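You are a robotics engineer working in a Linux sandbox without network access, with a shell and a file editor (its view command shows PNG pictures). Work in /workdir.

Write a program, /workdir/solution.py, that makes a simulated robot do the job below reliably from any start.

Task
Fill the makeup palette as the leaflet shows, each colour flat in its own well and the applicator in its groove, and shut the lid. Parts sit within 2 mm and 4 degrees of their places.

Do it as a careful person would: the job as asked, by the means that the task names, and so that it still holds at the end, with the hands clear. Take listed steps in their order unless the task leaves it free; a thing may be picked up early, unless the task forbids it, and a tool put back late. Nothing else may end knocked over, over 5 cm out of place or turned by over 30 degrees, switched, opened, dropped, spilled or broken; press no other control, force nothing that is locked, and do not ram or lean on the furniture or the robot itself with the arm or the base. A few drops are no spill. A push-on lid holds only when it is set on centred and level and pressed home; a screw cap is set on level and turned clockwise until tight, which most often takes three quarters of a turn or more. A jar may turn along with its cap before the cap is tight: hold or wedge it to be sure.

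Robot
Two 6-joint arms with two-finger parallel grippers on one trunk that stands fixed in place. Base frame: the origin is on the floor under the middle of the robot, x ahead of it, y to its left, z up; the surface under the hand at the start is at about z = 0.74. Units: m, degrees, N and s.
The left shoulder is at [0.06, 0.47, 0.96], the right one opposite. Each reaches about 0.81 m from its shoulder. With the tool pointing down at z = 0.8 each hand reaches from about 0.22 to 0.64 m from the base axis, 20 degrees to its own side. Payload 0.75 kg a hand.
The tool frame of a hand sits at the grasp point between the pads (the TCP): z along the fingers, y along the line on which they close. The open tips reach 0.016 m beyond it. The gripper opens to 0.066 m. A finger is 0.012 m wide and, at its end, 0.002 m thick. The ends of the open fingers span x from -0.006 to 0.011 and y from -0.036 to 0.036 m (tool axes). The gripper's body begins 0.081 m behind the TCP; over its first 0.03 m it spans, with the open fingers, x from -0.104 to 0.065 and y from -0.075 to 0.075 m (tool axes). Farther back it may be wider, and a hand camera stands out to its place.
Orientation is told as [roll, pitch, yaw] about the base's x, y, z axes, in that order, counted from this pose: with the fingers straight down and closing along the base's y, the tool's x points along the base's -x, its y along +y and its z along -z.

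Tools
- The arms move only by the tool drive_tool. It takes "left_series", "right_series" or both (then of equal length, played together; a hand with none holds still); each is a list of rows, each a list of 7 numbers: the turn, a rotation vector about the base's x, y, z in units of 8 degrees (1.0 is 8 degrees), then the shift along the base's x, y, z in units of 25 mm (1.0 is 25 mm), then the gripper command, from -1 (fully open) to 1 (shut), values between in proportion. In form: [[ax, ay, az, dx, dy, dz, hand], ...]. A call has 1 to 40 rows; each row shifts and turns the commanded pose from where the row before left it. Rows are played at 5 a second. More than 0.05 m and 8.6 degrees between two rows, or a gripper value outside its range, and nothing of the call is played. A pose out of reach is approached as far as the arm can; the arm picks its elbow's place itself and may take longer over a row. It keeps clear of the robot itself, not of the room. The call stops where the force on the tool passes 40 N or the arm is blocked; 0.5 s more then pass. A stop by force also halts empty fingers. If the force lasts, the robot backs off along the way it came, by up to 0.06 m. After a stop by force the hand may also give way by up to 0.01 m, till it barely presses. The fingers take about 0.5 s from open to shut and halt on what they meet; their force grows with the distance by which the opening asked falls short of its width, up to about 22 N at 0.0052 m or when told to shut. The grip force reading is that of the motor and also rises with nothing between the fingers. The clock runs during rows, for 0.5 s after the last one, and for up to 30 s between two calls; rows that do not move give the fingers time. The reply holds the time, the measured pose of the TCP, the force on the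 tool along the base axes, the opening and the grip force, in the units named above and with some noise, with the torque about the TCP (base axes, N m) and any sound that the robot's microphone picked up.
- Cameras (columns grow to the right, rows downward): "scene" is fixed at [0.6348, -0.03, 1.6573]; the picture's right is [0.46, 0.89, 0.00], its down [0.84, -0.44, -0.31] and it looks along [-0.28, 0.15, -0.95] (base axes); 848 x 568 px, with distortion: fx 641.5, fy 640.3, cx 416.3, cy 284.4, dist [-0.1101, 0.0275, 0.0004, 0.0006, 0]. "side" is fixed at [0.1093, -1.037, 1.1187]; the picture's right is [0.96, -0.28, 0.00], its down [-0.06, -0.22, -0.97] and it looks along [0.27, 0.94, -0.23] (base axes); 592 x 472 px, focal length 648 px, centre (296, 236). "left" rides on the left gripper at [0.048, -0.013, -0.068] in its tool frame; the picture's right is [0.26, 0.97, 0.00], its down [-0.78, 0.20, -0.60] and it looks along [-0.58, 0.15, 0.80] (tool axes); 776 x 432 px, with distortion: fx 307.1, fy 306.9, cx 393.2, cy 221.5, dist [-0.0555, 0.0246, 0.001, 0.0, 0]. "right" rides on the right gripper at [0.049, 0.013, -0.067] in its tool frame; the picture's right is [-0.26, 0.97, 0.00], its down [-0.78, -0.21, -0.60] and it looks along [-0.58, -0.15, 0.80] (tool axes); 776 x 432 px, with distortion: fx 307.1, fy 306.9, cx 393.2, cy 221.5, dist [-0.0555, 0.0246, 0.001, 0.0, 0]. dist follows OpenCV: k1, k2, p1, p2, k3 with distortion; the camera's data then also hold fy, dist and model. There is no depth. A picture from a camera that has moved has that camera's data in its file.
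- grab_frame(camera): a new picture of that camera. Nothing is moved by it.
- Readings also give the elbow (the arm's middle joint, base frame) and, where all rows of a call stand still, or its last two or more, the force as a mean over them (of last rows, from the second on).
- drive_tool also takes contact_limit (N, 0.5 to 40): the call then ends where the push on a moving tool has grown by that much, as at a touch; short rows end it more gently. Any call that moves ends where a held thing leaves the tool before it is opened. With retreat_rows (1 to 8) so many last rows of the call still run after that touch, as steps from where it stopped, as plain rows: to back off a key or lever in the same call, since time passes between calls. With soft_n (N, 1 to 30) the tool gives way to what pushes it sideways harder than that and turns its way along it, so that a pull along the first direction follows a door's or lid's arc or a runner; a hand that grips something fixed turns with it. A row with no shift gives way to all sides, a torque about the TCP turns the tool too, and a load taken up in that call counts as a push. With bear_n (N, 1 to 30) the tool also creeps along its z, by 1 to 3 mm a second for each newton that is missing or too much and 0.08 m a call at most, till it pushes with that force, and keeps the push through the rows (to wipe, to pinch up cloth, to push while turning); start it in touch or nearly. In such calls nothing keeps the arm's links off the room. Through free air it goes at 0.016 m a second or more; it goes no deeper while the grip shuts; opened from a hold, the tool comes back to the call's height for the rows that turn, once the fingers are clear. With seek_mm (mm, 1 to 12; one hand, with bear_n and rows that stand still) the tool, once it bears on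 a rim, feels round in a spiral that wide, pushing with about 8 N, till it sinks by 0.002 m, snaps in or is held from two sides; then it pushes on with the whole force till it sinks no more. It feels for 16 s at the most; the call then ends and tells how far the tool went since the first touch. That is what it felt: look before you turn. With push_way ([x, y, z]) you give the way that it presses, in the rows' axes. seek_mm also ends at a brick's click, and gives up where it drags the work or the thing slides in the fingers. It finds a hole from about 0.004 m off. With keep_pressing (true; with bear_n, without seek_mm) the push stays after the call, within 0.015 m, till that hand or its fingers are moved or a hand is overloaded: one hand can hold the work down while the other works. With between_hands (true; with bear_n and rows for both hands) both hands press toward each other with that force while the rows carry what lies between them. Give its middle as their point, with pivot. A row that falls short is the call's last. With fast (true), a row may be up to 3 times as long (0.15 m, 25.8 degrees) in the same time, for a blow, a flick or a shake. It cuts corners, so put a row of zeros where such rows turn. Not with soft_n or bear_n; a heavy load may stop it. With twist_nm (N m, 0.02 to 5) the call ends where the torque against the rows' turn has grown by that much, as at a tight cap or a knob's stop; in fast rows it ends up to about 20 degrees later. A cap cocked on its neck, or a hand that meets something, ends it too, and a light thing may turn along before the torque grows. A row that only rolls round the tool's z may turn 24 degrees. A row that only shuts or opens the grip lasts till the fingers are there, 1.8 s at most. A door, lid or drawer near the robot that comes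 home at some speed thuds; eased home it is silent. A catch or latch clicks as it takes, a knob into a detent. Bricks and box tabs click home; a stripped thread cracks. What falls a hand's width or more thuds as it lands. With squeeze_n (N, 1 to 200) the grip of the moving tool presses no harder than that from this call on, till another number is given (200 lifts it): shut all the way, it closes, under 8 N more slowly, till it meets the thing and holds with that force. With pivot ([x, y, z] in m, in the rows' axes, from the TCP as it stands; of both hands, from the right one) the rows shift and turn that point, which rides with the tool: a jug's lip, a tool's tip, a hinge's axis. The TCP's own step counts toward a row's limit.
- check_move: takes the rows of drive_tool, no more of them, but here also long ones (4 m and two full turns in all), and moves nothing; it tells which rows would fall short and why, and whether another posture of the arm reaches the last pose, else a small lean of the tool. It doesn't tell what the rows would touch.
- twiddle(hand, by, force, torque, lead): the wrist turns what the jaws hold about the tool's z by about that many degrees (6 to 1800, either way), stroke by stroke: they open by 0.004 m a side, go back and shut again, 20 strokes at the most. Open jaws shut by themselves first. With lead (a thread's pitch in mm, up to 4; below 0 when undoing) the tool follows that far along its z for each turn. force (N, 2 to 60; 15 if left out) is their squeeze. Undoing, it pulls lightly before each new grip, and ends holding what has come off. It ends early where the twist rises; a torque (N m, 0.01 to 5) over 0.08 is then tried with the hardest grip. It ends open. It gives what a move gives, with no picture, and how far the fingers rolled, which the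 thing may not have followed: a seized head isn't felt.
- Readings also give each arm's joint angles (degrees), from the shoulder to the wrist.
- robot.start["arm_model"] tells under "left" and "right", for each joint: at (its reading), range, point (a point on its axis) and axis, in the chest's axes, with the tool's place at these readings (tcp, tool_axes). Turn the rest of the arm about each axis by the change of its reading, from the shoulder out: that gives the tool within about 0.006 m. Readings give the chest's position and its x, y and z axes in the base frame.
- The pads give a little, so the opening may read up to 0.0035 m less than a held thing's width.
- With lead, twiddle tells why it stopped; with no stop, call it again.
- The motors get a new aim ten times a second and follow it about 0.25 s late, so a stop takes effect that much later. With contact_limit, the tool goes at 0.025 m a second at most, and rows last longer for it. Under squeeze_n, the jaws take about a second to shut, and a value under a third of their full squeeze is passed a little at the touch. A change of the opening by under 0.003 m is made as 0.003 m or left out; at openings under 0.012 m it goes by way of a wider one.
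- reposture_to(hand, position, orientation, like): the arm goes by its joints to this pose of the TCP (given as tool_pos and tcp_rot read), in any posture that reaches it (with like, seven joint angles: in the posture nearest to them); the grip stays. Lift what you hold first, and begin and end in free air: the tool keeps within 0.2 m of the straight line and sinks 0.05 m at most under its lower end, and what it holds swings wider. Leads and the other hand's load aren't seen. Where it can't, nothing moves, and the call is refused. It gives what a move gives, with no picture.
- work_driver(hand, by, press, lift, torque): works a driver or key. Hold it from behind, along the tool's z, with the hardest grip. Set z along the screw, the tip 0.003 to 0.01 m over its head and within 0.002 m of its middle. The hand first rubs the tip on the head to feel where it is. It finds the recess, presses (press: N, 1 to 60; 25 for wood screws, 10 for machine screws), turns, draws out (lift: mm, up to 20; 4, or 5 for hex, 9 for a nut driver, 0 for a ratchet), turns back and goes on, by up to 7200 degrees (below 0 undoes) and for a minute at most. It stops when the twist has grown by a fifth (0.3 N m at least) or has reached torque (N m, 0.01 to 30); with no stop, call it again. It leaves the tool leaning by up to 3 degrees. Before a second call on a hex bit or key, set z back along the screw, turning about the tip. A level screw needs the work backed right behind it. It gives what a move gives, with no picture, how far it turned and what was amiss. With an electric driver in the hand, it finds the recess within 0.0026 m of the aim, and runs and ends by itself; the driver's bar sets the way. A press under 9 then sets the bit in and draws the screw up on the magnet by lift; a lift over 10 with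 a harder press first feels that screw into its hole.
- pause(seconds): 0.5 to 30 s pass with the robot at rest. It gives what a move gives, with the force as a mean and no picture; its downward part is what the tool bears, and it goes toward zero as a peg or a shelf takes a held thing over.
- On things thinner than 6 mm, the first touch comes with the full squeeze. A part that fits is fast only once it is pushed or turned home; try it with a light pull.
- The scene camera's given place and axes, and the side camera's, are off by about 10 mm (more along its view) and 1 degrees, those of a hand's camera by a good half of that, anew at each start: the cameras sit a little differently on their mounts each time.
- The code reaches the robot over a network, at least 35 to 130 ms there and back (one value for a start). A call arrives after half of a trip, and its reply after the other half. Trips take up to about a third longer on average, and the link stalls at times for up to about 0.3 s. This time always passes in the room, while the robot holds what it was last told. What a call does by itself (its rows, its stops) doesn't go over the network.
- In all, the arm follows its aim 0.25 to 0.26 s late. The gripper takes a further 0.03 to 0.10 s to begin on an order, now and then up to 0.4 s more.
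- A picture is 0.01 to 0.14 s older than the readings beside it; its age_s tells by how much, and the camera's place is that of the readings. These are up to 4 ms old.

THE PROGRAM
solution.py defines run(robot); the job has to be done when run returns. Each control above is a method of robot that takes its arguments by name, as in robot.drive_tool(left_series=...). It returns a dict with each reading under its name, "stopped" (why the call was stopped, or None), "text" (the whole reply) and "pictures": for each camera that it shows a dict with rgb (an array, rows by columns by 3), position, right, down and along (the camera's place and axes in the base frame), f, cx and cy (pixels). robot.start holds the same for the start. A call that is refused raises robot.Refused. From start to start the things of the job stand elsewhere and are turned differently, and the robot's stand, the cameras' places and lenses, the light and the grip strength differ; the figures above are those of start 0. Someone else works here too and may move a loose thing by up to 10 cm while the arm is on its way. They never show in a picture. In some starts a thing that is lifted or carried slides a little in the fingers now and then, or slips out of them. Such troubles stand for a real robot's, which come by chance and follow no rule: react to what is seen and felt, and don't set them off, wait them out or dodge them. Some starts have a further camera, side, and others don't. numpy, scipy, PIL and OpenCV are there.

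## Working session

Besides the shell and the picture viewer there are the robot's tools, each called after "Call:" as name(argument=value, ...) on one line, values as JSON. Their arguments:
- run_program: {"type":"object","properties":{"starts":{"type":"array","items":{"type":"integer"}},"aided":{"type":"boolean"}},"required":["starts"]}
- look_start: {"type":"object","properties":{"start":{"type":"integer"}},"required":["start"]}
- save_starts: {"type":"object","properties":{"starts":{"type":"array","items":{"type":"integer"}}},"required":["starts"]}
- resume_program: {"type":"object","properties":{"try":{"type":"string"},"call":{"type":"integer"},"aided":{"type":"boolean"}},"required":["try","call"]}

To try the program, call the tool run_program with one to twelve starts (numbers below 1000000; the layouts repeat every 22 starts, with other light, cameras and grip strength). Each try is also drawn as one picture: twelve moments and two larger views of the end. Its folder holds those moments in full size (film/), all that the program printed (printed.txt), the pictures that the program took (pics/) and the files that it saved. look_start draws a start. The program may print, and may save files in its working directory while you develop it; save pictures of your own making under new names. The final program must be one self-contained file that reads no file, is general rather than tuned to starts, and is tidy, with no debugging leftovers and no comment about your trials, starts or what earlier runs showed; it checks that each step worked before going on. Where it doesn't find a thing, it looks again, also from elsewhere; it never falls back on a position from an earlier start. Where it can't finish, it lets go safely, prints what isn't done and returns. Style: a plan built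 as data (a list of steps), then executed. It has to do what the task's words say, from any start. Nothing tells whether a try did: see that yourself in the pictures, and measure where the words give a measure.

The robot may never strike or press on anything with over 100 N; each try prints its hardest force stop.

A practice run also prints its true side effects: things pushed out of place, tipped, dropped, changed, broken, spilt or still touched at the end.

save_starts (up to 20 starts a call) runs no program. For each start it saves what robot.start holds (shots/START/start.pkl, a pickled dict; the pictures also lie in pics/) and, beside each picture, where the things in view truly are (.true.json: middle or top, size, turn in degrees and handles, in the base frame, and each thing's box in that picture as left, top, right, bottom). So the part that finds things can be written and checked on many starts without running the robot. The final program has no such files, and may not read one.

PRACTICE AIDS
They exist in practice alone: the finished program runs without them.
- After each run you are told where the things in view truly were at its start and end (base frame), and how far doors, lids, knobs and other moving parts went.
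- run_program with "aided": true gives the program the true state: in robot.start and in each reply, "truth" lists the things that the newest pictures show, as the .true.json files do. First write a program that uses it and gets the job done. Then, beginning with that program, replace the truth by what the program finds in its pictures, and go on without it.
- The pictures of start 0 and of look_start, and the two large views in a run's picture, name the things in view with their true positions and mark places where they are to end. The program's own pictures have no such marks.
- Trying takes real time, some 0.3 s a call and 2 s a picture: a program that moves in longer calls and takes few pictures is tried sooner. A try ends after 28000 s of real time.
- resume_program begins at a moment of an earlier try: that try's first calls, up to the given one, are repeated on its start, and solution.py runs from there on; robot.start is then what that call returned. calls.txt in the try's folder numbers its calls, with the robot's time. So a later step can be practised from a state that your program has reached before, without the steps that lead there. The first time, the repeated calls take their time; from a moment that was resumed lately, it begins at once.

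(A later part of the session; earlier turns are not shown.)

```bash
cd /workdir && sed -n 1,330p src/g_job.py
```

```text
# ---------------------------------------------------------------- moving about and finding things

Load = namedtuple("Load", "part stance held source")
ALL_ROUND = range(0, 360, 15)


class Bench:
    """The two arms, which move one at a time, and what is known of the things before them."""

    def __init__(self, robot):
        self.robot, self.arms = robot, []
        self.arms += [Arm(robot, name, self.arms) for name in ("left", "right")]
        self.parts = [Part(*row) for row in LEAFLET]
        self.backs = {half: Back(half) for half in (ROUND, OBLONG)}
        self.sight = Sight(robot, self.arms, self.parts)
        self.load, self.parked = None, set()

    @property
    def room(self):
        return Room(self.sight.table, self.sight.palette)

    def move(self, arm, goal):
        self.parked.discard(arm)
        arm.follow(self.room.route(arm, goal, [carry(self.load.held, self.load.part.hull())] if self.load else []))

    def park(self, *arms):
        for arm in arms:
            if arm not in self.parked:
                self.move(arm, hand_pose(Stance(arm, False, 0, 0), np.array([250, arm.shoulder[1], 980])))
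                self.parked.add(arm)

    def travel(self, arm, goal):
        """Takes a hand to the goal by a clear way, with the other one out of the way."""
        self.park(*(other for other in self.arms if other is not arm))
        self.move(arm, goal)

    def hover(self, options, places, sights):
        """Brings a hand to the first place or another, in the easiest stance from which its camera has the sights."""
        room, best, choice = self.room, np.inf, None
        views = {arm: View(self.robot.start["pictures"][arm.name], arm.mount).hiding(np.eye(4), finger_hulls(50))
                 for arm in self.arms}
        for place, stance in product(places, options):
            cost = room.strain(stance, place, [0]) + norm(place - places[0]) / 80
            if cost < best:
                tool, view = hand_pose(stance, place), views[stance.arm]
                cost += abs(stance.arm.joints_for(tool) - stance.arm.joints).max() / 300
                cost += 3 * (1 - sample(view.free, view.project(inv(tool), sights)[None]).mean())
            if cost < best:
                best, choice = cost, (stance, place)
        if choice is None:
            raise Mishap("no hand reaches there")
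        dbg('hover', choice[0].arm.name, choice[0][1:], choice[1] - places[0], round(best, 1), level=2)
        self.travel(choice[0].arm, hand_pose(*choice))
        return choice[0]

    def hover_over_palette(self, arms, offset, tilt):
        places = self.sight.palette[:3, 3] + offset + grid((0, -60, 60), (0, -60, 60, -120, 120), [0])
        sights = carry(self.sight.palette, grid(np.linspace(-90, 90, 7), np.linspace(-70, 70, 5), [0]))
        return self.hover(stances(arms, ALL_ROUND, [tilt]), places, sights).arm

    def scan(self):
        """Views from the hands' cameras, high over the table."""
        for y in (0, 170, -170, 320, -320):
            sights = grid((350, 450, 550), (y - 100, y, y + 100), [TABLE])
            arm = self.hover(stances(self.arms, ALL_ROUND, [34]), grid((420, 360), [y], [930]), sights).arm
            arm.open_to(FULL_OPENING)
            yield self.sight.view(self.sight.shoot(arm))

    def survey(self, register=False):
        """Looks at the whole table with the hands out of the way."""
        self.park(*self.arms)
        view, found = self.sight.scene_view(register)
        if not found and not self.sight.palette_is_sure:
            fit = next(filter(None, map(self.sight.search_palette, self.scan())), None)
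            if fit is None:
                raise Mishap("the palette is nowhere to be seen")
            self.sight.expect_palette(fit.pose)
        for part in self.parts:
            if part.seated is None and (part.pose is None or register):
                part.pose = self.sight.search_part(view, part, np.array([*WORK_MIDDLE, RAIL_LEVEL]), 400)
                dbg(part.name, None if part.pose is None else part.pose[:3, 3], level=1 + (part.pose is not None))
        rows = [part.pose[0, 3] for part in self.parts if part.pose is not None] or [self.sight.palette[0, 3]]
        last_row = self.sight.table.last_row if self.sight.table else np.median(rows) + 55
        self.sight.table = Table(view, self.sight.palette, last_row)
        return view

    def calibrate(self, arm):
        """Learns where the camera sits from the fingers, and the joints' errors from looks at the palette."""
        self.hover_over_palette([arm], (-50, -60 * arm.side, 110), 26)
        shots = []
        for width in (24, 45, FULL_OPENING):
            arm.open_to(width)
            shots.append(self.sight.shoot(arm))
        mount = fit_mount(shots)
        if mount is None:
            raise Mishap(f"the {arm.name} fingers don't show clearly")
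        arm.mount = mount
        self.sight.see_palette(shots[-1], from_afar=True)
        for offset, tilt in (((-30, -70 * arm.side, 50), 12), ((-30, -20 * arm.side, 40), 38)):
            self.hover_over_palette([arm], offset, tilt)
            self.sight.see_palette(self.sight.shoot(arm))

    def locate_palette(self):
        """Finds the palette again if it was not where it was expected."""
        if self.sight.palette_is_sure:
            return
        self.survey()
        calibrated = [arm for arm in self.arms if arm.mount is not arm.stated_mount]
        if len(calibrated) == 2:
            arm = self.hover_over_palette(calibrated, (-50, 0, 110), 26)
            arm.open_to(FULL_OPENING)
            self.sight.see_palette(self.sight.shoot(arm), from_afar=True)
            self.survey(register=True)

    def find(self, part):
        """The part's pose as the scene camera shows it, or else a hand's camera; None if none does."""
        searches = chain([(self.survey(), np.array([*WORK_MIDDLE, RAIL_LEVEL]), 400)],
                         ((view, np.r_[view.pose[:2, 3], RAIL_LEVEL], 220) for view in self.scan()))
        finds = (self.sight.search_part(view, part, centre, radius) for view, centre, radius in searches)
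        return next((found for found in finds if found is not None), None)


# ---------------------------------------------------------------- the job

# Straight walls by which the palette can be pinched: middle, direction, thickness, and the wells beside them.
WALLS = [((58, 26), 0, 8.7, {"highlighter", "blusher"}), ((58, -10), 0, 8.7, {"blusher", "bronzer"}),
         ((87.7, 8), 90, 14.0, {"blusher"}), ((87.7, -28), 90, 14.0, {"bronzer"}),
         ((-35, -66), 0, 9.8, {"applicator"}), ((35, -66), 0, 9.8, {"applicator"})]

# Places behind the open lid for the fingertips: how far from its middle, and how far below its free edge.
HOOK_PLACES = [(along, 15) for along in (0, -35, 35, -65, 65, -80, 80)] + [(-80, 45), (80, 45)]
LID_FALLS = 40.0

Hook = namedtuple("Hook", "strain stance along depth")


class Job(Bench):
    """The steps of the job. Each checks its outcome and raises Mishap where it has to be done again."""

    lid_is_shut = False

    # ---- the palette's place

    def all_in_reach(self, palette, limit):
        room, left = Room(self.sight.table, palette), [part for part in self.parts if part.seated is None]
        pushed = pose((len(left), 0, 0)) @ palette      # each part may push it a little
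        return (all(room.is_easy(self.arms, part, palette @ part.seat, limit) for part in reversed(left))
                and all(room.is_easy(self.arms, part, part.pose, 9) for part in left if part.pose is not None)
                and self.best_hook(pushed) is not None)

    def hardest_way(self, palette):
        """The strain of the part that is hardest to bring to its well."""
        left = [part for part in self.parts if part.seated is None and part.pose is not None]
        return max((self.easiest_way(part, palette, self.bare_spots(part, palette)).strain for part in left), default=0)

    def best_pinch(self, goal):
        """The easiest wall and stance for drawing the palette to the goal: strain, wall, thickness, stance."""
        start, filled = self.sight.palette, {part.name for part in self.parts if part.seated is not None}
        rooms, best = (self.room, Room(self.sight.table, goal)), (np.inf,)
        for middle, direction, thickness, wells in WALLS:
            wall = np.array([*middle, -GRIP_DEPTH])
            for stance in stances(self.arms, [] if wells & filled else [direction, direction + 180], TILTS[:4]):
                strain = sum(room.strain(stance._replace(heading=stance.heading + yaw_of(frame)), carry(frame, wall))
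                             for room, frame in zip(rooms, (start, goal)))
                best = min(best, (strain, wall, thickness, stance), key=lambda choice: choice[0])
        return best

    def handy_places(self):
        """Poses of the palette, over bare table, in which all that is left to do is within reach; the nearest first."""
        start, rim = self.sight.palette, outline(PALETTE_HALF, spacing=8)[0]
        moves = grid(np.arange(-160, 41, 20), np.arange(-60, 61, 20), [0], [0], [0], (0, -12, 12))
        for limit, move in product((1.5, 3, 6), sorted(moves, key=lambda move: norm(move * (1, 1, 0, 0, 0, 2.5)))):
            way = [nudge(share * move, start[:3, 3]) @ start for share in np.linspace(0.2, 1, 5)]
            if min(self.sight.table.gap(carry(frame, rim)) for frame in way) > 9 and self.all_in_reach(way[-1], limit):
                if self.best_pinch(way[-1])[0] < 12:
                    yield way[-1]

    def better_place(self):
        """The nearest handy place from which every part has an easy way, or else the least bad of the first few."""
        best, least = None, np.inf
        for place in islice(self.handy_places(), 16):
            strain = self.hardest_way(pose((10, 0, 0)) @ place)
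            dbg('place', place[:2, 3], round(yaw_of(place)), round(strain, 1))
            best, least = (place, strain) if strain < least else (best, least)
            if least < 9:
                break
        if best is None:
            raise Mishap("there is no better place for the palette")
        return best

    def bring_palette_near(self):
        """Where a well or the lid can't be reached, pinches a wall of the palette and draws it along the table."""
        self.locate_palette()
        if self.all_in_reach(self.sight.palette, 6) and self.hardest_way(self.sight.palette) < np.inf:
            return
        goal = self.better_place()
        _, wall, thickness, stance = self.best_pinch(goal)
        dbg('shift', step_of(inv(self.sight.palette) @ goal), goal[:2, 3], wall, stance.arm.name, stance[1:])
        arm = stance.arm

        def pinching(palette, height):
            aligned = stance._replace(heading=stance.heading + yaw_of(palette))
            return hand_pose(aligned, carry(palette, wall) + height * UP)

        self.travel(arm, pinching(self.sight.palette, 30))
        arm.open_to(thickness + 20)
        self.sight.see_palette(self.sight.shoot(arm))
        arm.go_straight(pinching(self.sight.palette, 11), 7)
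        self.sight.see_palette(self.sight.shoot(arm))
        arm.open_to(thickness + (6 if wall[1] < -60 else 12))
        missing = arm.sink(grip_point(stance), carry(self.sight.palette, wall), 1.4, GRIP_DEPTH + 1)
        arm.open_to(0)
        dbg('pinch', missing, arm.width)
        if missing[2] < -2 or not thickness - 4.5 < arm.width < thickness + 2:
            raise Mishap("the fingers missed the palette's wall")
        self.sight.palette_is_sure = False
        start = self.sight.palette
        for share in (0.1, 0.25, 0.5, 0.75, 1, 1):      # each leg makes up for the drag that the one before has shown
            arm.go_straight(pinching(start @ nudge(share * step_of(inv(start) @ goal)), 0.5), 5)
        arm.relax()
        arm.open_to(thickness + 5)
        arm.rise_to(TRAVEL_LEVEL)
        self.sight.expect_palette(goal)
        self.locate_palette()
        dbg('shifted', step_of(inv(goal) @ self.sight.palette))
        if apart(self.sight.palette, goal) > 15:
            raise Mishap("the palette didn't come along")

    # ---- the parts

    def fill(self, part):
        """Brings the part into its well, by way of the bare table where no one grasp will do."""
        if part.seated is not None:
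            return
        self.locate_palette()
        if part.pose is None:
            self.locate_part(part)
        if apart(part.pose, self.sight.palette @ part.seat) < 8 and self.examine(part):
            return
        for _ in range(3):
            if part.pose is None:
                self.locate_part(part)
            grasp = self.approach(part, self.next_grasp)
            self.take(part, grasp.take)
            if off_palette(self.sight.palette, grasp.target[:3, 3]) < 0:
                self.insert(part, grasp.give)
                if self.examine(part, grasp.give):
                    return
                raise Mishap(f"the {part.name} doesn't lie flat in its well")
            self.set_down(grasp.give, grasp.target)
            part.tried = []
        raise Mishap(f"the {part.name} didn't get to its well")

    def locate_part(self, part):
        """Finds a part whose place isn't known. A pan that has fallen and doesn't show may lie face down."""
        part.pose = self.find(part)
        if part.pose is None:
            part.pose, part.not_at = self.sight.palette @ part.seat, []     # the next try first looks at its well
            if part.may_have_fallen and part.half != STICK and self.turn_over(self.backs[part.half]):
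                raise Mishap(f"the {part.name} lay face down")
            raise Mishap(f"the {part.name} is nowhere to be seen")

    def bare_spots(self, part, palette):
        """Poses for the part on the bare table, well apart: near its way, and midway between the arms."""
        middle, margin = (part.pose + palette @ part.seat)[:3, 3] / 2, part.half[0] + 30
        others = [other.pose[:3, 3] for other in self.parts if other.pose is not None and other is not part]
        places = [place for place in grid(np.arange(290, 560, 20), np.arange(-340, 341, 20), [TABLE + PART_HEIGHT])
                  if min(self.sight.table.gap([place]), off_palette(palette, place)) > margin]
        chosen = []
        for count, remoteness in ((3, lambda at: at[0] + 3 * abs(at[1])), (12, lambda at: norm(at - middle))):
            for place in sorted(places, key=remoteness):
                if len(chosen) < count and all(norm(place - other) > 80 for other in others + chosen):
                    chosen.append(place)
        return [pose(place, rot_z(yaw)) for place in chosen for yaw in range(0, 180, 180 if part.half == ROUND else 30)]

    def easiest_way(self, part, palette, spots):
        """The first grasp on the way to the well, with the whole way's strain.

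        A part that lies askew or awkwardly goes to one of the spots first."""
        room, seat = Room(self.sight.table, palette), palette @ part.seat
        best = room.best_grasp(self.arms, part, part.pose, seat)
        if usual_level(self.sight.palette, part.pose) is None:
            best = best._replace(strain=np.inf)
        for spot in spots if best.strain > 6 else []:
            first = room.best_grasp(self.arms, part, part.pose, spot)
            total = first.strain + 3
            if total < best.strain:
                total += room.best_grasp(self.arms, part, spot, seat).strain
            if total < best.strain:
                best = first._replace(strain=total)
        return best

    def next_grasp(self, part):
        best = self.easiest_way(part, self.sight.palette, [])
        if best.strain > 6:
            self.survey()
            best = self.easiest_way(part, self.sight.palette, self.bare_spots(part, self.sight.palette))
        if best.strain == np.inf:
            self.bring_palette_near()
            raise Mishap(f"no hand can bring the {part.name} to its well")
        return best

    def lies_as(self, part, planned, stance, shift):
        """Whether the part is near enough to the planned pose for the grasp that was chosen."""
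        was_flat, is_flat = (usual_level(self.sight.palette, frame) is not None for frame in (planned, part.pose))
        steeper = part.slope_across(part.pose, stance.heading) - part.slope_across(planned, stance.heading)
        return apart(part.pose, planned) < shift and is_flat >= was_flat and steeper < 6

    def approach(self, part, choose_grasp):
        """Brings a hand over the part and returns the grasp that suits where it is seen from there."""
        for _ in range(3):
            planned, grasp = part.pose, choose_grasp(part)
            stance = grasp.take
            dbg('grasp', part.name, stance.arm.name, np.round(stance[1:]), np.round(grasp.give[1:]), round(grasp.strain, 1), grasp.target[:3, 3])
            part.tried.append(grasp)
            self.travel(stance.arm, hand_pose(stance, planned[:3, 3] + 30 * UP))
            stance.arm.open_to(part.width_across(planned, stance.heading) + 16)
            self.sight.see_part(self.sight.shoot(stance.arm), part, first=True)
            turn = yaw_of(inv(planned) @ part.twin(part.pose, yaw_of(planned)))
            if self.lies_as(part, planned, stance, 12) and abs(turn) < 10:
                return grasp._replace(take=stance._replace(heading=stance.heading + turn))
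            part.tried.pop()
        raise Mishap(f"the {part.name} doesn't stay in one place")

    def take(self, part, stance):
        """Grips the part by its upper half, or as low as it gets on the palette, and lifts it."""
        arm, point, before = stance.arm, grip_point(stance), part.pose
        arm.go_straight(hand_pose(stance, before[:3, 3] + 8 * UP), 8)
```

```bash
cd /workdir && sed -n 331,639p src/g_job.py
```

```text
        self.sight.see_part(self.sight.shoot(arm), part, first=False)
        if not self.lies_as(part, before, stance, 8):
            raise Mishap(f"the {part.name} doesn't lie as it seemed to")
        top, width = part.pose[:3, 3], part.width_across(part.pose, stance.heading)
        goal = top - GRIP_DEPTH * UP
        if off_palette(self.sight.palette, top) < 0:
            goal[2] = TABLE + PALETTE_HEIGHT + TIP_OVERHANG
        arm.open_to(width + 9)
        part.missed, part.may_have_fallen = part.missed + [stance.heading], True
        for last in (False, False, True):
            missing = arm.sink(point, goal, 1.4, top[2] - goal[2] - 1)
            arm.relax()
            arrived = abs(missing[2]) < 1.3 and norm(missing[:2]) < 2.2
            if (arrived or last) and arm.height_of(point) < max(goal[2] + 1.9, top[2] - 1.2):
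                break
            dbg('again', missing, goal - carry(arm.tool, point))
            arm.go_straight(hand_pose(stance, top + 6 * UP), 8)
        else:
            raise Mishap(f"the fingers don't get round the {part.name}")
        arm.open_to(0)
        dbg('grip', missing, 'now', goal - carry(arm.tool, point), 'width', round(arm.width, 1))
        quarter = 0 if part.half == ROUND else 90 * round(wrap(yaw_of(part.pose) - stance.heading) / 90)
        held = inv(arm.tool) @ pose(top, rot_z(stance.heading + quarter))
        held[1, 3] = 0
        self.load, part.pose, part.not_at = Load(part, stance, held, part.pose), None, []
        self.check_grip()
        part.missed = []
        arm.rise_to(TRAVEL_LEVEL)
        self.check_grip()

    def check_grip(self):
        part, stance, held, _ = self.load
        if not -4.5 < stance.arm.width - 2 * part.half[int(abs(held[1, 1]) > 0.7)] < 1.5:
            raise Mishap(f"the {part.name} is not squarely between the fingers")

    def poised(self, stance, target, height):
        """The tool pose, as near to the stance as can be, that holds the load level at this height over the target."""
        frame = self.load.part.twin(target, yaw_of(hand_pose(stance, UP) @ self.load.held))
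        return pose(height * UP) @ frame @ inv(self.load.held)

    def release(self, arm):
        self.load = None
        arm.open_to(arm.width + 7)
        arm.rise_to(TRAVEL_LEVEL)

    def set_down(self, stance, target):
        """Lays the load on the table or back on its rails."""
        arm, part, held = stance.arm, self.load.part, self.load.held
        self.travel(arm, self.poised(stance, target, TRAVEL_LEVEL - 5 - carry(target, part.hull())[:, 2].min()))
        self.check_grip()
        arm.go_straight(self.poised(stance, target, 14), 7)
        arm.sink(held[:3, 3], target[:3, 3] + UP, 2.0, 2)
        arm.press(held[:3, 3], target[2, 3] - 1)
        arm.relax()
        dbg('set down', carry(arm.tool, held[:3, 3]) - target[:3, 3])
        self.release(arm)
        part.pose, part.may_have_fallen = target, False

    def look_at_load(self):
        """Looks where the load sits in the fingers and where the palette lies."""
        self.check_grip()
        part, stance, held, _ = self.load
        shot = self.sight.shoot(stance.arm)
        self.load = self.load._replace(held=self.sight.see_held(shot, part, held))
        self.sight.see_palette(shot, [carry(self.load.held, part.hull(1))])

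    def insert(self, part, stance):
        """Lowers the load into its well and lets go only once it has entered."""
        arm = stance.arm
        self.travel(arm, self.poised(stance, self.sight.palette @ part.seat, WELL_DEPTH + 22))
        self.look_at_load()
        for _ in range(4):
            arm.go_straight(self.poised(stance, self.sight.palette @ part.seat, WELL_DEPTH + 6), 6)
            self.look_at_load()
            base, brim = carry(self.load.held, -PART_HEIGHT * UP), (self.sight.palette @ part.well)[:3, 3]
            depth = arm.height_of(grip_point(stance)) - TIP_OVERHANG - arm.height_of(base)
            aim = brim - rot_z(stance.heading) @ (0.3, 0, 0.8)      # the tips creep ahead as they press
            arm.sink(base, aim, 0.8, 1.6)
            arm.press(base, brim[2] - min(depth, WELL_DEPTH))
            dbg('pressed: free', round(depth, 1), 'at', carry(arm.tool, base) - brim)
            dbg('truth', part)
            if brim[2] - arm.height_of(base) < WELL_DEPTH - 0.7:
                arm.rock(base)
                self.sight.calibration.loosen("palette", (1, 1, 0, 0, 0, 0.6))
            arm.relax()
            dbg('at release:', carry(arm.tool, base) - brim)
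            dbg('truth', part)
            entered = brim - carry(arm.tool, base)
            if entered[2] > (CHAMFER + np.clip(depth, 1.5, 3.4)) / 2 and norm(entered[:2]) < 3.5:
                return self.release(arm)
        raise Mishap(f"the {part.name} doesn't go into its well")

    def examine(self, part, stance=None):
        """Looks at the well from two places and tells whether the part lies flat in it."""
        seat = self.sight.palette @ part.seat
        over, sights = seat[:3, 3] + 30 * UP, carry(seat, part.outline(2)[0])
        if stance is None:
            stance = self.hover(stances(self.arms, ALL_ROUND, (18, 34)), [over], sights)
        stance.arm.open_to(50)
        views = [self.sight.palette_view(self.sight.shoot(stance.arm), part)]
        asides = np.array([(-45, 0, 10), (-30, 35, 10), (-30, -35, 10), (35, 0, 25), (0, 0, 55)])
        self.hover([stance], over + asides @ rot_z(stance.heading).T, sights)
        views.append(self.sight.palette_view(self.sight.shoot(stance.arm), part))
        lie, flat = lie_of(part, views)
        dbg('truth', part)
        if flat:
            part.seated, part.pose = lie, None
        else:
            part.pose = None if lie is None else self.sight.palette @ lie
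        return part.seated is not None

    def inspect(self):
        """Looks over the filled palette, and more closely at any part that doesn't show in its well."""
        self.locate_palette()
        view = self.survey()
        fit = self.sight.best_palette(view, [self.sight.palette], (10, 10, 1, 0.2, 0.2, 5), (6, 4, 3, 2), 0.7)
        for part in self.parts:
            if part.seated is not None and not (fit and has_colour(view, part, fit.pose @ part.seated, PALETTE_COLOUR)):
                dbg('doubtful', part.name)
                part.seated, part.pose = None, self.sight.palette @ part.seat
        for part in self.parts:
            self.fill(part)

    # ---- a pan that has fallen on its face

    def turning_grasp(self, back):
        """The grasp that stands the pan on its edge at a bare spot, or failing that, one that lays it there."""
        room, spots = self.room, self.bare_spots(back, self.sight.palette)
        for holds, rise in ((TURNING_HOLDS, 9), (LEVEL_HOLDS, 0)):
            grasps = (room.best_grasp(self.arms, back, back.pose, pose(rise * UP) @ spot, holds) for spot in spots)
            best = min(grasps, key=lambda grasp: grasp.strain)
            if best.strain < np.inf:
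                return best
        raise Mishap(f"no hand reaches the {back.name}")

    def turn_over(self, back):
        """Stands an overturned pan on its edge and tips it onto its back; tells whether there was one."""
        back.pose = self.find(back)
        if back.pose is None:
            back.not_at = []
            return False
        for _ in range(3):
            grasp = self.approach(back, self.turning_grasp)
            self.take(back, grasp.take)
            lying = hand_pose(grasp.give, grasp.target[:3, 3]) @ self.load.held
            lying[2, 3] += TABLE - carry(lying, back.hull())[:, 2].min()
            self.set_down(grasp.give, lying)
            if lean_of(lying) > 45:
                self.topple(grasp.give.arm, back)
                return True
        raise Mishap(f"there is no room to turn the {back.name}")

    def topple(self, arm, back):
        """Pushes a standing pan over, toward its back, with the shut fingertips."""
        hull, way = carry(back.pose, back.hull()), unit(back.pose[:3, 2] * (1, 1, 0))
        touch = np.r_[hull.mean(0)[:2], hull[:, 2].max() - 7]
        arm.rise_to(touch[2] + 30)
        stance = self.hover(stances([arm], ALL_ROUND), [touch - 22 * way + 30 * UP], hull)
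        arm.open_to(0)
        for reach in (-22, 12):
            arm.go_straight(hand_pose(stance, touch + reach * way), 6)
        arm.rise_to(TRAVEL_LEVEL)

    # ---- the lid

    def best_hook(self, palette):
        """The easiest way to hook the open lid, or None. Fingers that lie along the lid are best."""
        room, lid_room, hooks = Room(self.sight.table, None, SHUT_FINGERS), Room(None, palette), []
        for stance in stances(self.arms, ALL_ROUND, range(10, 81, 10)):
            crossing = hand_pose(stance, UP)[:3, 2] @ lid_frame(palette, LID_OPEN)[:3, 2]
            hooks += [Hook((crossing / 0.45) ** 2 + (along / 70) ** 2 + (stance.tilt / 70) ** 2 + depth / 40,
                           stance, along, depth) for along, depth in HOOK_PLACES]
        best, least = None, np.inf
        for hook in sorted(hooks, key=lambda hook: hook.strain):
            if hook.strain >= least:
                break
            way, strain = hook_way(palette, hook, (LID_OPEN, 80, LID_FALLS)), hook.strain
            for place in way:
                strain += room.tightness(hook.stance, place) / 3 if strain < least else 0
            if strain < least and lid_room.gaps(hand_pose(hook.stance, way[2]))[3] > 8:
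                best, least = hook, strain
        dbg('hook', round(least, 1), best and (best.stance.arm.name, best.stance[1:], best[2:]))
        return best

    def shut_lid(self):
        """Tips the lid with the shut fingertips till it sinks by itself; the catch clicks as it takes."""
        self.locate_palette()
        hook = self.best_hook(self.sight.palette)
        if hook is None:
            raise Mishap("no hand reaches behind the lid")
        arm, way = hook.stance.arm, hook_way(self.sight.palette, hook, np.arange(LID_OPEN, LID_FALLS, -3))
        clear, ready, behind, *arc = (hand_pose(hook.stance, place) for place in way)
        arm.open_to(0)
        self.travel(arm, clear)
        arm.go_straight(ready, 6)
        dbg('ready', step_of(inv(ready) @ arm.tool))
        arm.go_straight(behind, 6)
        dbg('behind', step_of(inv(behind) @ arm.tool))
        arm.clicked = False
        arm.follow(list(map(arm.joints_for, arc)))
        arm.play(arm.rest(15))
        dbg('lid', arm.clicked, ROBOT.truth.get('palette lid', {}).get('now'))
        if not arm.clicked:
            self.press_lid()
        self.lid_is_shut = True

    def press_lid(self):
        """Presses on a front corner of the lid, which tells by its height whether it is down."""
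        self.survey()
        corners = carry(self.sight.palette, [(75, -56, 30), (-75, -56, 30)])
        stance = self.hover(stances(self.arms, ALL_ROUND), corners, corners)
        arm, point = stance.arm, grip_point(stance)
        arm.open_to(0)
        arm.clicked = False
        arm.sink(point, np.r_[carry(arm.tool, point)[:2], TABLE + PALETTE_HEIGHT + 2], 4, 0)
        arm.press(point, TABLE + PALETTE_HEIGHT)
        arm.relax()
        height = arm.height_of(point) - TABLE - PALETTE_HEIGHT
        arm.rise_to(TRAVEL_LEVEL)
        dbg('lid height', height, arm.clicked)
        if not arm.clicked and not 6 < height < 11:
            raise Mishap("the lid is not shut")

    # ---- after a mishap, and at the end

    def let_go(self):
        """Puts back what is still held, or failing that lowers it where it is, and lifts the hands off the work."""
        if self.load is not None:
            part, stance, held, source = self.load
            try:
                self.check_grip()
                stance.arm.rise_to(TRAVEL_LEVEL)
                self.set_down(stance, source)
            except Mishap:
                if stance.arm.width > part.half[1]:
                    place = carry(stance.arm.tool, held[:3, 3])
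                    stance.arm.sink(held[:3, 3], np.r_[place[:2], TABLE + PART_HEIGHT], 10, 0)
                self.release(stance.arm)
        for arm in self.arms:
            if arm not in self.parked:
                if arm.grip == 1:
                    arm.open_to(arm.width + 6)
                arm.rise_to(TRAVEL_LEVEL)

    def clear_hands(self):
        self.let_go()
        self.park(*self.arms)


def hook_way(palette, hook, angles):
    """The fingertips' places: far from and near to the open lid's edge, behind it, and on it at each angle."""
    _, stance, along, depth = hook
    fingers, way = hand_pose(stance, UP)[:3, 2], []
    for angle in angles:
        lid = lid_frame(palette, angle)
        x, y, z = fingers @ lid[:3, :3]
        overlap = min(depth / max(y, 0.01), (PALETTE_HALF[0] + along * np.sign(x)) / max(abs(x), 0.01))
        way.append(carry(lid, (along, depth - LID_LENGTH, 4 + (max(z, 0) + 0.3) * overlap)))
        if len(way) == 1:
            behind = way[0] + 10 * lid[:3, 2]
            way = [behind - (overlap + 28) * fingers, behind - (overlap + 8) * fingers, behind, way[0]]
    return way


# ---------------------------------------------------------------- the plan

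Step = namedtuple("Step", "name action essential")     # without an essential step the later ones make no sense
TRIES = 8


def make_plan(job):
    *pans, applicator = (Step(f"put in the {part.name}", partial(job.fill, part), False) for part in job.parts)
    return [
        Step("find the palette and the parts", job.survey, True),
        *(Step(f"calibrate the {arm.name} arm", partial(job.calibrate, arm), True) for arm in reversed(job.arms)),
        Step("set the scene camera right", partial(job.survey, register=True), True),
        Step("bring the wells and the lid within reach", job.bring_palette_near, False),
        *pans,
        Step("keep the lid within reach", job.bring_palette_near, False),
        applicator,
        Step("check that every part lies in its place", job.inspect, True),
        Step("shut the lid", job.shut_lid, True),
    ]


def carry_out(job, step):
    """Tries a step till it works, setting things straight in between, and tells whether it did."""
    for attempt in range(TRIES):
        try:
            job.let_go()
            if attempt:
                job.locate_palette()
            step.action()
            return True
        except Exception as trouble:
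            dbg('MISHAP', repr(trouble) if isinstance(trouble, Mishap) else _tb.format_exc())
            print(f"{step.name}: {trouble}")
    return False


def run(robot):
    job = Job(robot)
    for step in make_plan(job):
        if not carry_out(job, step) and step.essential:
            break
    carry_out(job, Step("clear the hands", job.clear_hands, True))
    not_done = [f"the {part.name} is not in its place" for part in job.parts if part.seated is None]
    not_done += ["the lid is not shut"] * (not job.lid_is_shut) + ["the hands are not clear"] * (len(job.parked) < 2)
    print("Not done: " + "; ".join(not_done) if not_done else "The palette is filled and shut.")
```

```bash
cd /workdir && cat src/a_geometry.py src/b_things.py src/e_sight.py
```

```text
"""Fills the makeup palette as its leaflet shows and shuts the lid.

Lengths are in millimetres and angles in degrees; poses are 4 x 4 matrices.
"""
import copy
from collections import defaultdict, namedtuple
from contextlib import suppress
from functools import partial
from itertools import chain, islice, product

import cv2
import numpy as np
from numpy.linalg import inv, norm
from scipy.spatial.transform import Rotation


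# ---------------------------------------------------------------- poses

UP = np.array([0, 0, 1.0])


def pose(position=(0, 0, 0), rotation=np.eye(3)):
    matrix = np.eye(4)
    matrix[:3, :3], matrix[:3, 3] = rotation, position
    return matrix


def rot_z(angle):
    c, s = np.cos(np.radians(angle)), np.sin(np.radians(angle))
    return np.array([[c, -s, 0], [s, c, 0], [0, 0, 1]])


def rot_y(angle):
    c, s = np.cos(np.radians(angle)), np.sin(np.radians(angle))
    return np.array([[c, 0, s], [0, 1, 0], [-s, 0, c]])


def turned(vector):
    return Rotation.from_rotvec(vector, degrees=True).as_matrix()


def turn_of(rotation):
    return Rotation.from_matrix(rotation).as_rotvec(degrees=True)


def carry(frame, points):
    return np.asarray(points, float) @ frame[:3, :3].T + frame[:3, 3]


def nudge(step, pivot=(0, 0, 0)):
    """The motion that shifts by step[:3] and turns by step[3:] about the pivot."""
    rotation = turned(step[3:])
    return pose(np.asarray(step[:3]) + pivot - rotation @ pivot, rotation)


def step_of(motion):
    return np.r_[motion[:3, 3], turn_of(motion[:3, :3])]


def yaw_of(frame):
    return np.degrees(np.arctan2(frame[1, 0], frame[0, 0]))


def lean_of(frame):
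    return np.degrees(np.arccos(np.clip(frame[2, 2], -1, 1)))


def levelled(frame, height):
    return pose((*frame[:2, 3], height), rot_z(yaw_of(frame)))


def apart(one, other):
    return norm((one - other)[:2, 3])


def wrap(angle, period=360):
    return (angle + period / 2) % period - period / 2


def grid(*axes):
    return np.stack(np.meshgrid(*axes, indexing="ij"), -1).reshape(-1, len(axes)).astype(float)


def unit(vectors):
    return vectors / np.maximum(np.linalg.norm(vectors, axis=-1, keepdims=True), 1e-9)


def jacobian(function, at):
    value = function(at)
    return np.stack([(function(at + step) - value) / 0.01 for step in 0.01 * np.eye(len(at))], 1)


# ---------------------------------------------------------------- the things of the job
# The palette's frame lies in the middle of its top face: x to the right, y toward the hinge.
# A part's frame lies in the middle of its top face, x along its longer side.

TABLE, WORK_MIDDLE = 740.0, (470.0, 0.0)
PALETTE_HALF, PALETTE_HEIGHT, PALETTE_COLOUR = (94.8, 70.8), 14.0, (204, 172, 159)
HINGE_X, HINGE_Y, LID_RISE, LID_LENGTH, LID_OPEN = 57.0, 72.0, 5.0, 146.0, 115.0
PART_HEIGHT, RIM_WIDTH, POWDER_DEPTH = 8.0, 0.7, 0.45
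WELL_DEPTH, WELL_PLAY, CHAMFER = 5.0, 0.6, 1.0
RAIL_LEVEL = TABLE + 24

ROUND, OBLONG, STICK = (13.0, 13.0), (22.0, 13.0), (50.0, 4.0)
BACK, METAL, BLACK = "overturned pan", (205, 207, 203), (51, 51, 51)

# The leaflet, in its order: name, half sizes, middle of the well, colour in white light.
LEAFLET = [
    ("white", ROUND, (-68, 44), (255, 255, 255)),
    ("yellow", ROUND, (-32, 44), (250, 212, 62)),
    ("orange", ROUND, (4, 44), (199, 107, 47)),
    ("red", ROUND, (-68, 8), (168, 58, 53)),
    ("purple", ROUND, (-32, 8), (107, 66, 140)),
    ("blue", ROUND, (4, 8), (55, 91, 164)),
    ("green", ROUND, (-68, -28), (73, 153, 83)),
    ("brown", ROUND, (-32, -28), (82, 58, 43)),
    ("black", ROUND, (4, -28), BLACK),
    ("highlighter", OBLONG, (58, 44), (255, 245, 205)),
    ("blusher", OBLONG, (58, 8), (255, 168, 203)),
    ("bronzer", OBLONG, (58, -28), (165, 108, 67)),
    ("applicator", STICK, (0, -56.5), BLACK),
]


class Part:
    def __init__(self, name, half, well, colour):
        self.name, self.half, self.colour = name, half, np.array(colour, float)
        self.rivals = [other for _, size, _, other in LEAFLET if size == half and other != colour]
        self.well = pose((*well, 0))
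        self.seat = pose((*well, PART_HEIGHT - WELL_DEPTH))
        self.pose = None        # where it was last seen, in the base frame
        self.seated = None      # its pose in the palette's frame, once it lies in its well
        self.tried = []         # the grasps with which it was reached for
        self.missed = []        # the headings at which the fingers got no hold of it
        self.not_at = []        # places that proved empty
        self.may_have_fallen = False

    def outline(self, grow=0.0, spacing=2.5):
        return outline(np.add(self.half, grow), self.half == ROUND, spacing)

    def hull(self, grow=0.0):
        rim = self.outline(grow)[0]
        return np.vstack([rim + (0, 0, grow), rim - (0, 0, PART_HEIGHT + grow)])

    def twin(self, frame, yaw):
        """Of the poses in which the part looks the same, the one nearest to this yaw."""
        turn = yaw - yaw_of(frame)
        return frame @ pose(rotation=rot_z(turn if self.half == ROUND else 180 * round(turn / 180)))

    def width_across(self, frame, heading):
        return 2 * self.half[int(abs(wrap(heading - yaw_of(frame), 180)) < 45)]

    def slope_across(self, frame, heading):
        """How much higher the top is at the one finger than at the other."""
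        return self.width_across(frame, heading) * abs(frame[:3, 2] @ rot_z(heading)[:, 1])


class Back(Part):
    """Any pan of this shape that lies face down and shows its bare metal."""

    def __init__(self, half):
        super().__init__(BACK, half, (0, 0), METAL)
        self.rivals = [PALETTE_COLOUR, BLACK]


def outline(half, is_round=False, spacing=2.5, corner=2.0):
    """Points round a circle or a rectangle, and their outward normals."""
    if is_round:
        angles = np.linspace(0, 2 * np.pi, int(2 * np.pi * half[0] / spacing), endpoint=False)
        normals = np.c_[np.cos(angles), np.sin(angles), 0 * angles]
        return normals * half[0], normals
    points, normals = [], []
    for quarter in range(4):
        out, along = rot_z(90 * quarter).T[:2]
        span = half[1 - quarter % 2] - corner
        steps = np.linspace(-span, span, int(2 * span / spacing) + 2)
        points.append(out * half[quarter % 2] + np.outer(steps, along))
        normals.append(np.tile(out, (len(steps), 1)))
    return np.vstack(points), np.vstack(normals)


def off_palette(palette, points):
    """How far the points lie outside the palette, seen from above."""
    return (abs(carry(inv(palette), points))[..., :2] - PALETTE_HALF).max(-1)


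def usual_level(palette, frame):
    """The height of a part that lies flat on its rails or on the bare table, or None if it lies otherwise."""
    level = min((RAIL_LEVEL, TABLE + PART_HEIGHT), key=lambda level: abs(level - frame[2, 3]))
    lies_flat = abs(level - frame[2, 3]) < 4 and lean_of(frame) < 4
    return level if lies_flat and off_palette(palette, frame[:3, 3]) > 0 else None


def lid_frame(palette, angle):
    """The frame at the lid's hinged edge: the lid runs along -y and its outer face looks along z."""
    return palette @ pose((0, HINGE_Y, 0), turned((-angle, 0, 0))) @ pose((0, 0, LID_RISE))


# ---------------------------------------------------------------- where things truly are

ARM_DOUBT = np.r_[1, 1, 1, 0.2, 0.2, 0.2, 1, 1, 1, 2, 2, 2, 0.4, 0.4, 0.4]
LOOK_DOUBT = np.array([0.25, 0.25, 0.25, 0.12, 0.12, 0.12])

Shot = namedtuple("Shot", "arm picture joints width")


class Calibration:
    """A Kalman filter over the errors of both arms and the poses of the palette and of one part."""

    def __init__(self, arms):
        self.arms, self.frames, self.doubts = arms, {}, {}
        self.slots = {"left": np.r_[0:15], "right": np.r_[15:30], "palette": np.r_[30:36], "part": np.r_[36:42]}
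        self.covariance = np.diag(np.r_[ARM_DOUBT, ARM_DOUBT, np.ones(12)] ** 2)

    def expect(self, name, frame, doubt):
        """Forgets what was known of this thing's pose."""
        slot = self.slots[name]
        self.covariance[slot] = self.covariance[:, slot] = 0
        self.covariance[slot, slot], self.frames[name], self.doubts[name] = np.square(doubt), frame, doubt

    def loosen(self, name, doubt):
        self.covariance[self.slots[name], self.slots[name]] += np.square(doubt)

    def learn(self, shot, name, fit, depth_doubt):
        """Takes in a pose that was fitted to a hand's picture, and returns it as the corrected camera sees it.

        One that is far off means that the thing has moved."""
        arm, used = shot.arm, np.r_[self.slots[shot.arm.name], self.slots[name]]
        seen = inv(arm.camera_at(shot.joints)) @ fit.pose
        ray = np.r_[inv(seen)[:3, 3], 0, 0, 0] * depth_doubt
        noise = inv(0.3 * fit.information + 1e-4 * np.eye(6)) + np.diag(LOOK_DOUBT ** 2) + np.outer(ray, ray)

        def mismatch(step):
            camera = arm.camera_at(shot.joints, arm.errors + step[:15])
            return step_of(inv(self.frames[name] @ nudge(step[15:])) @ camera @ seen)

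        def linearised():
            slopes = np.zeros((6, len(self.covariance)))
            slopes[:, used] = jacobian(mismatch, np.zeros(21))
            return slopes, mismatch(np.zeros(21))

        slopes, miss = linearised()
        if miss @ np.linalg.solve(slopes @ self.covariance @ slopes.T + noise, miss) > 40:
            dbg('moved', name, miss)
            self.expect(name, self.frames[name] @ nudge(miss * (1, 1, 0, 0, 0, 1)), self.doubts[name])
            slopes, miss = linearised()
        gain = self.covariance @ slopes.T @ inv(slopes @ self.covariance @ slopes.T + noise)
        change, kept = -gain @ miss, np.eye(len(gain)) - gain @ slopes
        self.covariance = kept @ self.covariance @ kept.T + gain @ noise @ gain.T
        for each in self.arms:
            each.errors = each.errors + change[self.slots[each.name]]
        for each, frame in self.frames.items():
            self.frames[each] = frame @ nudge(change[self.slots[each]])
        return arm.camera_at(shot.joints) @ seen


def fit_mount(shots):
    """The camera's pose on the gripper, from pictures of the fingers at several openings; None if they don't show."""
    arm, shifts = shots[0].arm, grid(*[np.arange(-14, 15, 2)] * 2, np.arange(-12, 13, 4))
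    views = {View(shot.picture, arm.stated_mount): partial(finger_edges, shot.width) for shot in shots}
    guesses = [guess for view, model in views.items() for guess in likely_poses(view, [np.eye(4)], model, shifts, 3, 2)]
    fits = [fit_edges(views, guess, (4, 4, 4, 0.6, 0.6, 0.6), (10, 8, 5, 3, 3), TIP) for guess in guesses]
    best = max(fits, key=lambda fit: fit.count)
    dbg('mount', [round(f.support, 2) for f in fits], step_of(best.pose))
    return inv(best.pose) @ arm.stated_mount if best.support > 0.6 else None


class Sight:
    """Takes the pictures and keeps what they have shown."""

    def __init__(self, robot, arms, parts):
        self.robot, self.parts, self.calibration = robot, parts, Calibration(arms)
        self.scene_pose = stated_pose(robot.start["pictures"]["scene"])
        self.colours, self.gains = defaultdict(list), defaultdict(partial(np.ones, 3))
        self.table, self.palette, self.palette_is_sure = None, None, False

    def shoot(self, arm):
        picture = self.robot.grab_frame(camera=arm.name)["pictures"][arm.name]
        return Shot(arm, picture, arm.joints_in(picture), arm.width)

    def view(self, shot, hidden=()):
        """The view of a hand's camera without the fingers and without these further bodies in the tool frame."""
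        view = View(shot.picture, shot.arm.camera_at(shot.joints), self.gains[shot.arm.name])
        return view.hiding(shot.arm.tool_at(shot.joints), [*finger_hulls(shot.width), *hidden])

    def balance(self, camera, view, palette):
        """The palette's known colour tells each camera's brightness and colour cast."""
        seen = view.colour_at(palette, grid(np.arange(-86, 30, 36), (-46, -10, 26, 62), [0]))
        if seen is not None:
            red, green, blue = seen / view.gain
            red = red if red < 245 else max(red, 1.24 * green)      # a washed-out red is judged by the green
            self.colours[camera].append((red, green, blue))
            self.gains[camera] = PALETTE_COLOUR / np.median(self.colours[camera], 0)

    # ---- the palette

    def best_palette(self, view, guesses, spread, reaches, needed):
        views = {view: partial(palette_edges, self.parts)}
        fits = [fit_edges(views, guess, spread, reaches, tolerance=0.4 + 0.4 * reaches[-1]) for guess in guesses]
        best = max(fits, key=lambda fit: fit.count * fit.support ** 2)
        dbg('palette fit', round(best.support, 2), best.count, level=2)
        return best if best.support > needed and best.count > (40 if best.support > 0.9 else 70) else None

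    def search_palette(self, view, spread=(10, 10, 15, 1, 1, 5)):
        """Looks for the palette anywhere and turned any way."""
        searches = palette_guesses(view, self.parts, np.array([*WORK_MIDDLE, TABLE + PALETTE_HEIGHT]), 350)
        fits = (self.best_palette(view, guesses, spread, (6, 4, 3, 2), 0.7) for guesses in searches)
        return next(filter(None, fits), None)

    def expect_palette(self, frame):
        self.palette, self.palette_is_sure = levelled(frame, TABLE + PALETTE_HEIGHT), False
        self.calibration.expect("palette", self.palette, (20, 20, 0.3, 0.1, 0.1, 3))

    def scene_view(self, register):
        """A view from the scene camera, and whether it shows the palette.

        With register the palette's known pose sets the camera's pose right, unless it has plainly moved."""
        picture = self.robot.grab_frame(camera="scene")["pictures"]["scene"]
        view, first = View(picture, self.scene_pose), self.palette is None
        fit = self.search_palette(view) if first or register else self.search_palette(view, (10, 10, 1, 0.2, 0.2, 5))
        if fit:
            self.balance("scene", view, fit.pose)
            change = None if first else step_of(inv(self.palette) @ fit.pose)
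            dbg('scene palette', round(fit.support, 2), change)
            moved = first or norm(change[:2]) > (40 if register else 7) or abs(change[5]) > 4
            if moved:
                self.expect_palette(fit.pose)
            if first or (register and not moved):
                self.scene_pose = self.palette @ inv(fit.pose) @ self.scene_pose
        return View(picture, self.scene_pose, self.gains["scene"]), fit is not None

    def see_palette(self, shot, hidden=(), from_afar=False):
        """Fits the palette near its place. A close view may mistake one well for the next, so it looks no farther."""
        view, expected = self.view(shot, hidden), self.palette
        fit = self.best_palette(view, [expected], (4, 4, 4, 1.5, 1.5, 1.5), (8, 5, 3, 3), 0.85)
        for reach, swing, needed in ((45, 9, 0.85), (120, 24, 0.75)) if from_afar else ((12, 6, 0.62),):
            if not fit:
                frames = [expected @ pose(rotation=rot_z(yaw)) for yaw in range(-swing, swing + 1, 3)]
                shifts = grid(*[np.arange(-reach, reach + 1, 3)] * 2, [0])
                guesses = likely_poses(view, frames, partial(palette_edges, self.parts), shifts, 3.5, 5)
                spread = (10, 10, 10, 3, 3, 3) if from_afar else (4, 4, 4, 1.5, 1.5, 1.5)
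                fit = self.best_palette(view, [expected, *guesses], spread, (10, 6, 6, 3, 3), needed)
        if not fit:
            self.palette_is_sure = False
            raise Mishap("the palette is not where it was")
        self.palette_is_sure |= from_afar
        self.balance(shot.arm.name, view, fit.pose)
        self.calibration.loosen("palette", (0.2, 0.2, 0, 0, 0, 0.1))
        self.palette = self.calibration.learn(shot, "palette", fit, 0.002)
        dbg('palette', round(fit.support, 2), fit.count, step_of(inv(expected) @ self.palette), level=1 + (fit.support > 0.85 and apart(expected, self.palette) < 2))

    # ---- the parts

    def search_part(self, view, part, centre, radius):
        """The part's pose, or None: not at a place that has proved empty, in another's well or on the leaflet."""
        barred = part.not_at + [self.palette @ other.seat for other in self.parts if other.seated is not None]
        for found in part_finds(view, part, part_guesses(view, part, centre, radius)):
            on_leaflet = self.table is not None and self.table.before_leaflet(found[None, :3, 3]) < 0
            if not on_leaflet and all(apart(found, place) > 6 for place in barred):
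                return found
        return None

    def see_part(self, shot, part, first):
        """Finds a part that lies at or near where it is expected, and refines its pose look by look."""
        view, expected = self.view(shot), part.pose
        near = part_finds(view, part, near_guesses(view, part, expected))
        found = near[0] if near else self.search_part(view, part, expected[:3, 3], 120)
        if found is None:
            part.pose, part.not_at = None, part.not_at + [expected]
            raise Mishap(f"the {part.name} is not where it was")
        level = usual_level(self.palette, found)
        if level is None and (first or lean_of(inv(expected) @ found) > 6):
            self.calibration.expect("part", found, (20, 20, 10, 15, 15, 20))
        elif first:
            self.calibration.expect("part", levelled(found, level), (20, 20, 0.4, 0.3, 0.3, 20))
        start = part.twin(found, yaw_of(self.calibration.frames["part"]))
        fit = fit_edges({view: partial(part_edges, part)}, start, (5, 5, 5, 1, 1, 3), (3, 3))
        self.calibration.learn(shot, "part", fit, 0.015)
        part.pose = self.calibration.frames["part"]
        dbg('part', part.name, round(fit.support, 2), 'found', step_of(inv(expected) @ found)[:3], 'lean', round(lean_of(found), 1), 'z', round(part.pose[2, 3], 1), level=1 + (fit.support > 0.8 and norm((found - expected)[:3, 3]) < 6))

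    def see_held(self, shot, part, expected):
        """The held part's pose in the tool frame. It may have slid and swung, but the pads keep it in their middle."""
        tool, view = shot.arm.tool_at(shot.joints), self.view(shot)
        across, views = abs(expected[1, :3]) > 0.7, {view: partial(part_edges, part)}
        start = tool @ expected
        starts = [pose((guess - start)[:3, 3]) @ start for guess in near_guesses(view, part, start)]
        fits = []
        for swing in (0.5, 6):
            spread = np.r_[np.where(across, 0.5, (4, 4, 2)), np.where(across, swing, (0.3, 0.3, 1.5))]
            tries = [fit_edges(views, guess, spread, (10, 6, 3, 3)) for guess in starts]
            fits.append(max(tries, key=lambda fit: fit.count - 0.5 * apart(fit.pose, start)))
        best = fits[int(fits[0].support < 0.7 and fits[1].support > fits[0].support + 0.2)]
        dbg('held', [(round(f.support, 2), f.count, step_of(inv(tool @ expected) @ f.pose)) for f in fits], level=1 + (best is fits[0] and best.support > 0.7))
        if best.support < 0.5:
            return expected
        ray = view.eye(best.pose)       # a bright rim makes a part look nearer, so a small rise is not believed
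        unreal = np.clip((inv(start) @ best.pose)[2, 3], -0.8, 3)
        return inv(tool) @ best.pose @ pose(-unreal * ray / ray[2])

    def palette_view(self, shot, doubtful):
        """The shot as a view in the palette's frame; the part that is in doubt has no say in where the palette is."""
        seat = inv(shot.arm.tool_at(shot.joints)) @ self.palette @ doubtful.seat
        self.see_palette(shot, [carry(seat, doubtful.hull(3))])
        view = self.view(shot)
        view.pose = inv(self.palette) @ view.pose
        return view


def lie_of(part, views):
    """The part's pose at its well, from several views in the palette's frame, or None; and whether it sits flat."""
    models = {view: partial(part_edges, part, sunk=True) for view in views}
    starts = [part.seat, *near_guesses(views[0], part, part.seat @ pose(3 * UP))]
    spread = (3, 3, 3, 0.1 if part.half == STICK else 6, 6, 3)
    fits = [fit_edges(models, part.seat, spread, (3, 3))]
    fits += [fit_edges(models, start, spread, (10, 6, 3, 3)) for start in starts]
    floor = part.seat[2, 3] - 2      # deeper lies only the empty well
    best = max(fits, key=lambda fit: fit.count * (fit.pose[2, 3] > floor))
    dbg('lie', part.name, round(best.support, 2), best.count, step_of(inv(part.seat) @ best.pose), 'highest', round(carry(inv(part.seat) @ best.pose, part.outline()[0])[:, 2].max(), 1))
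    if best.support < 0.55 or best.pose[2, 3] < floor or not any(has_colour(view, part, best.pose) for view in views):
        return None, False
    offset = inv(part.seat) @ part.twin(best.pose, 0)
    if norm(offset[:2, 3]) > 2 or abs(yaw_of(offset)) > 4 or carry(offset, part.outline()[0])[:, 2].max() > 2.3:
        return best.pose, False
    return fit_edges(models, part.seat, (0.6, 0.6, 0.001, 0.001, 0.001, 1), (4, 3)).pose, True
```

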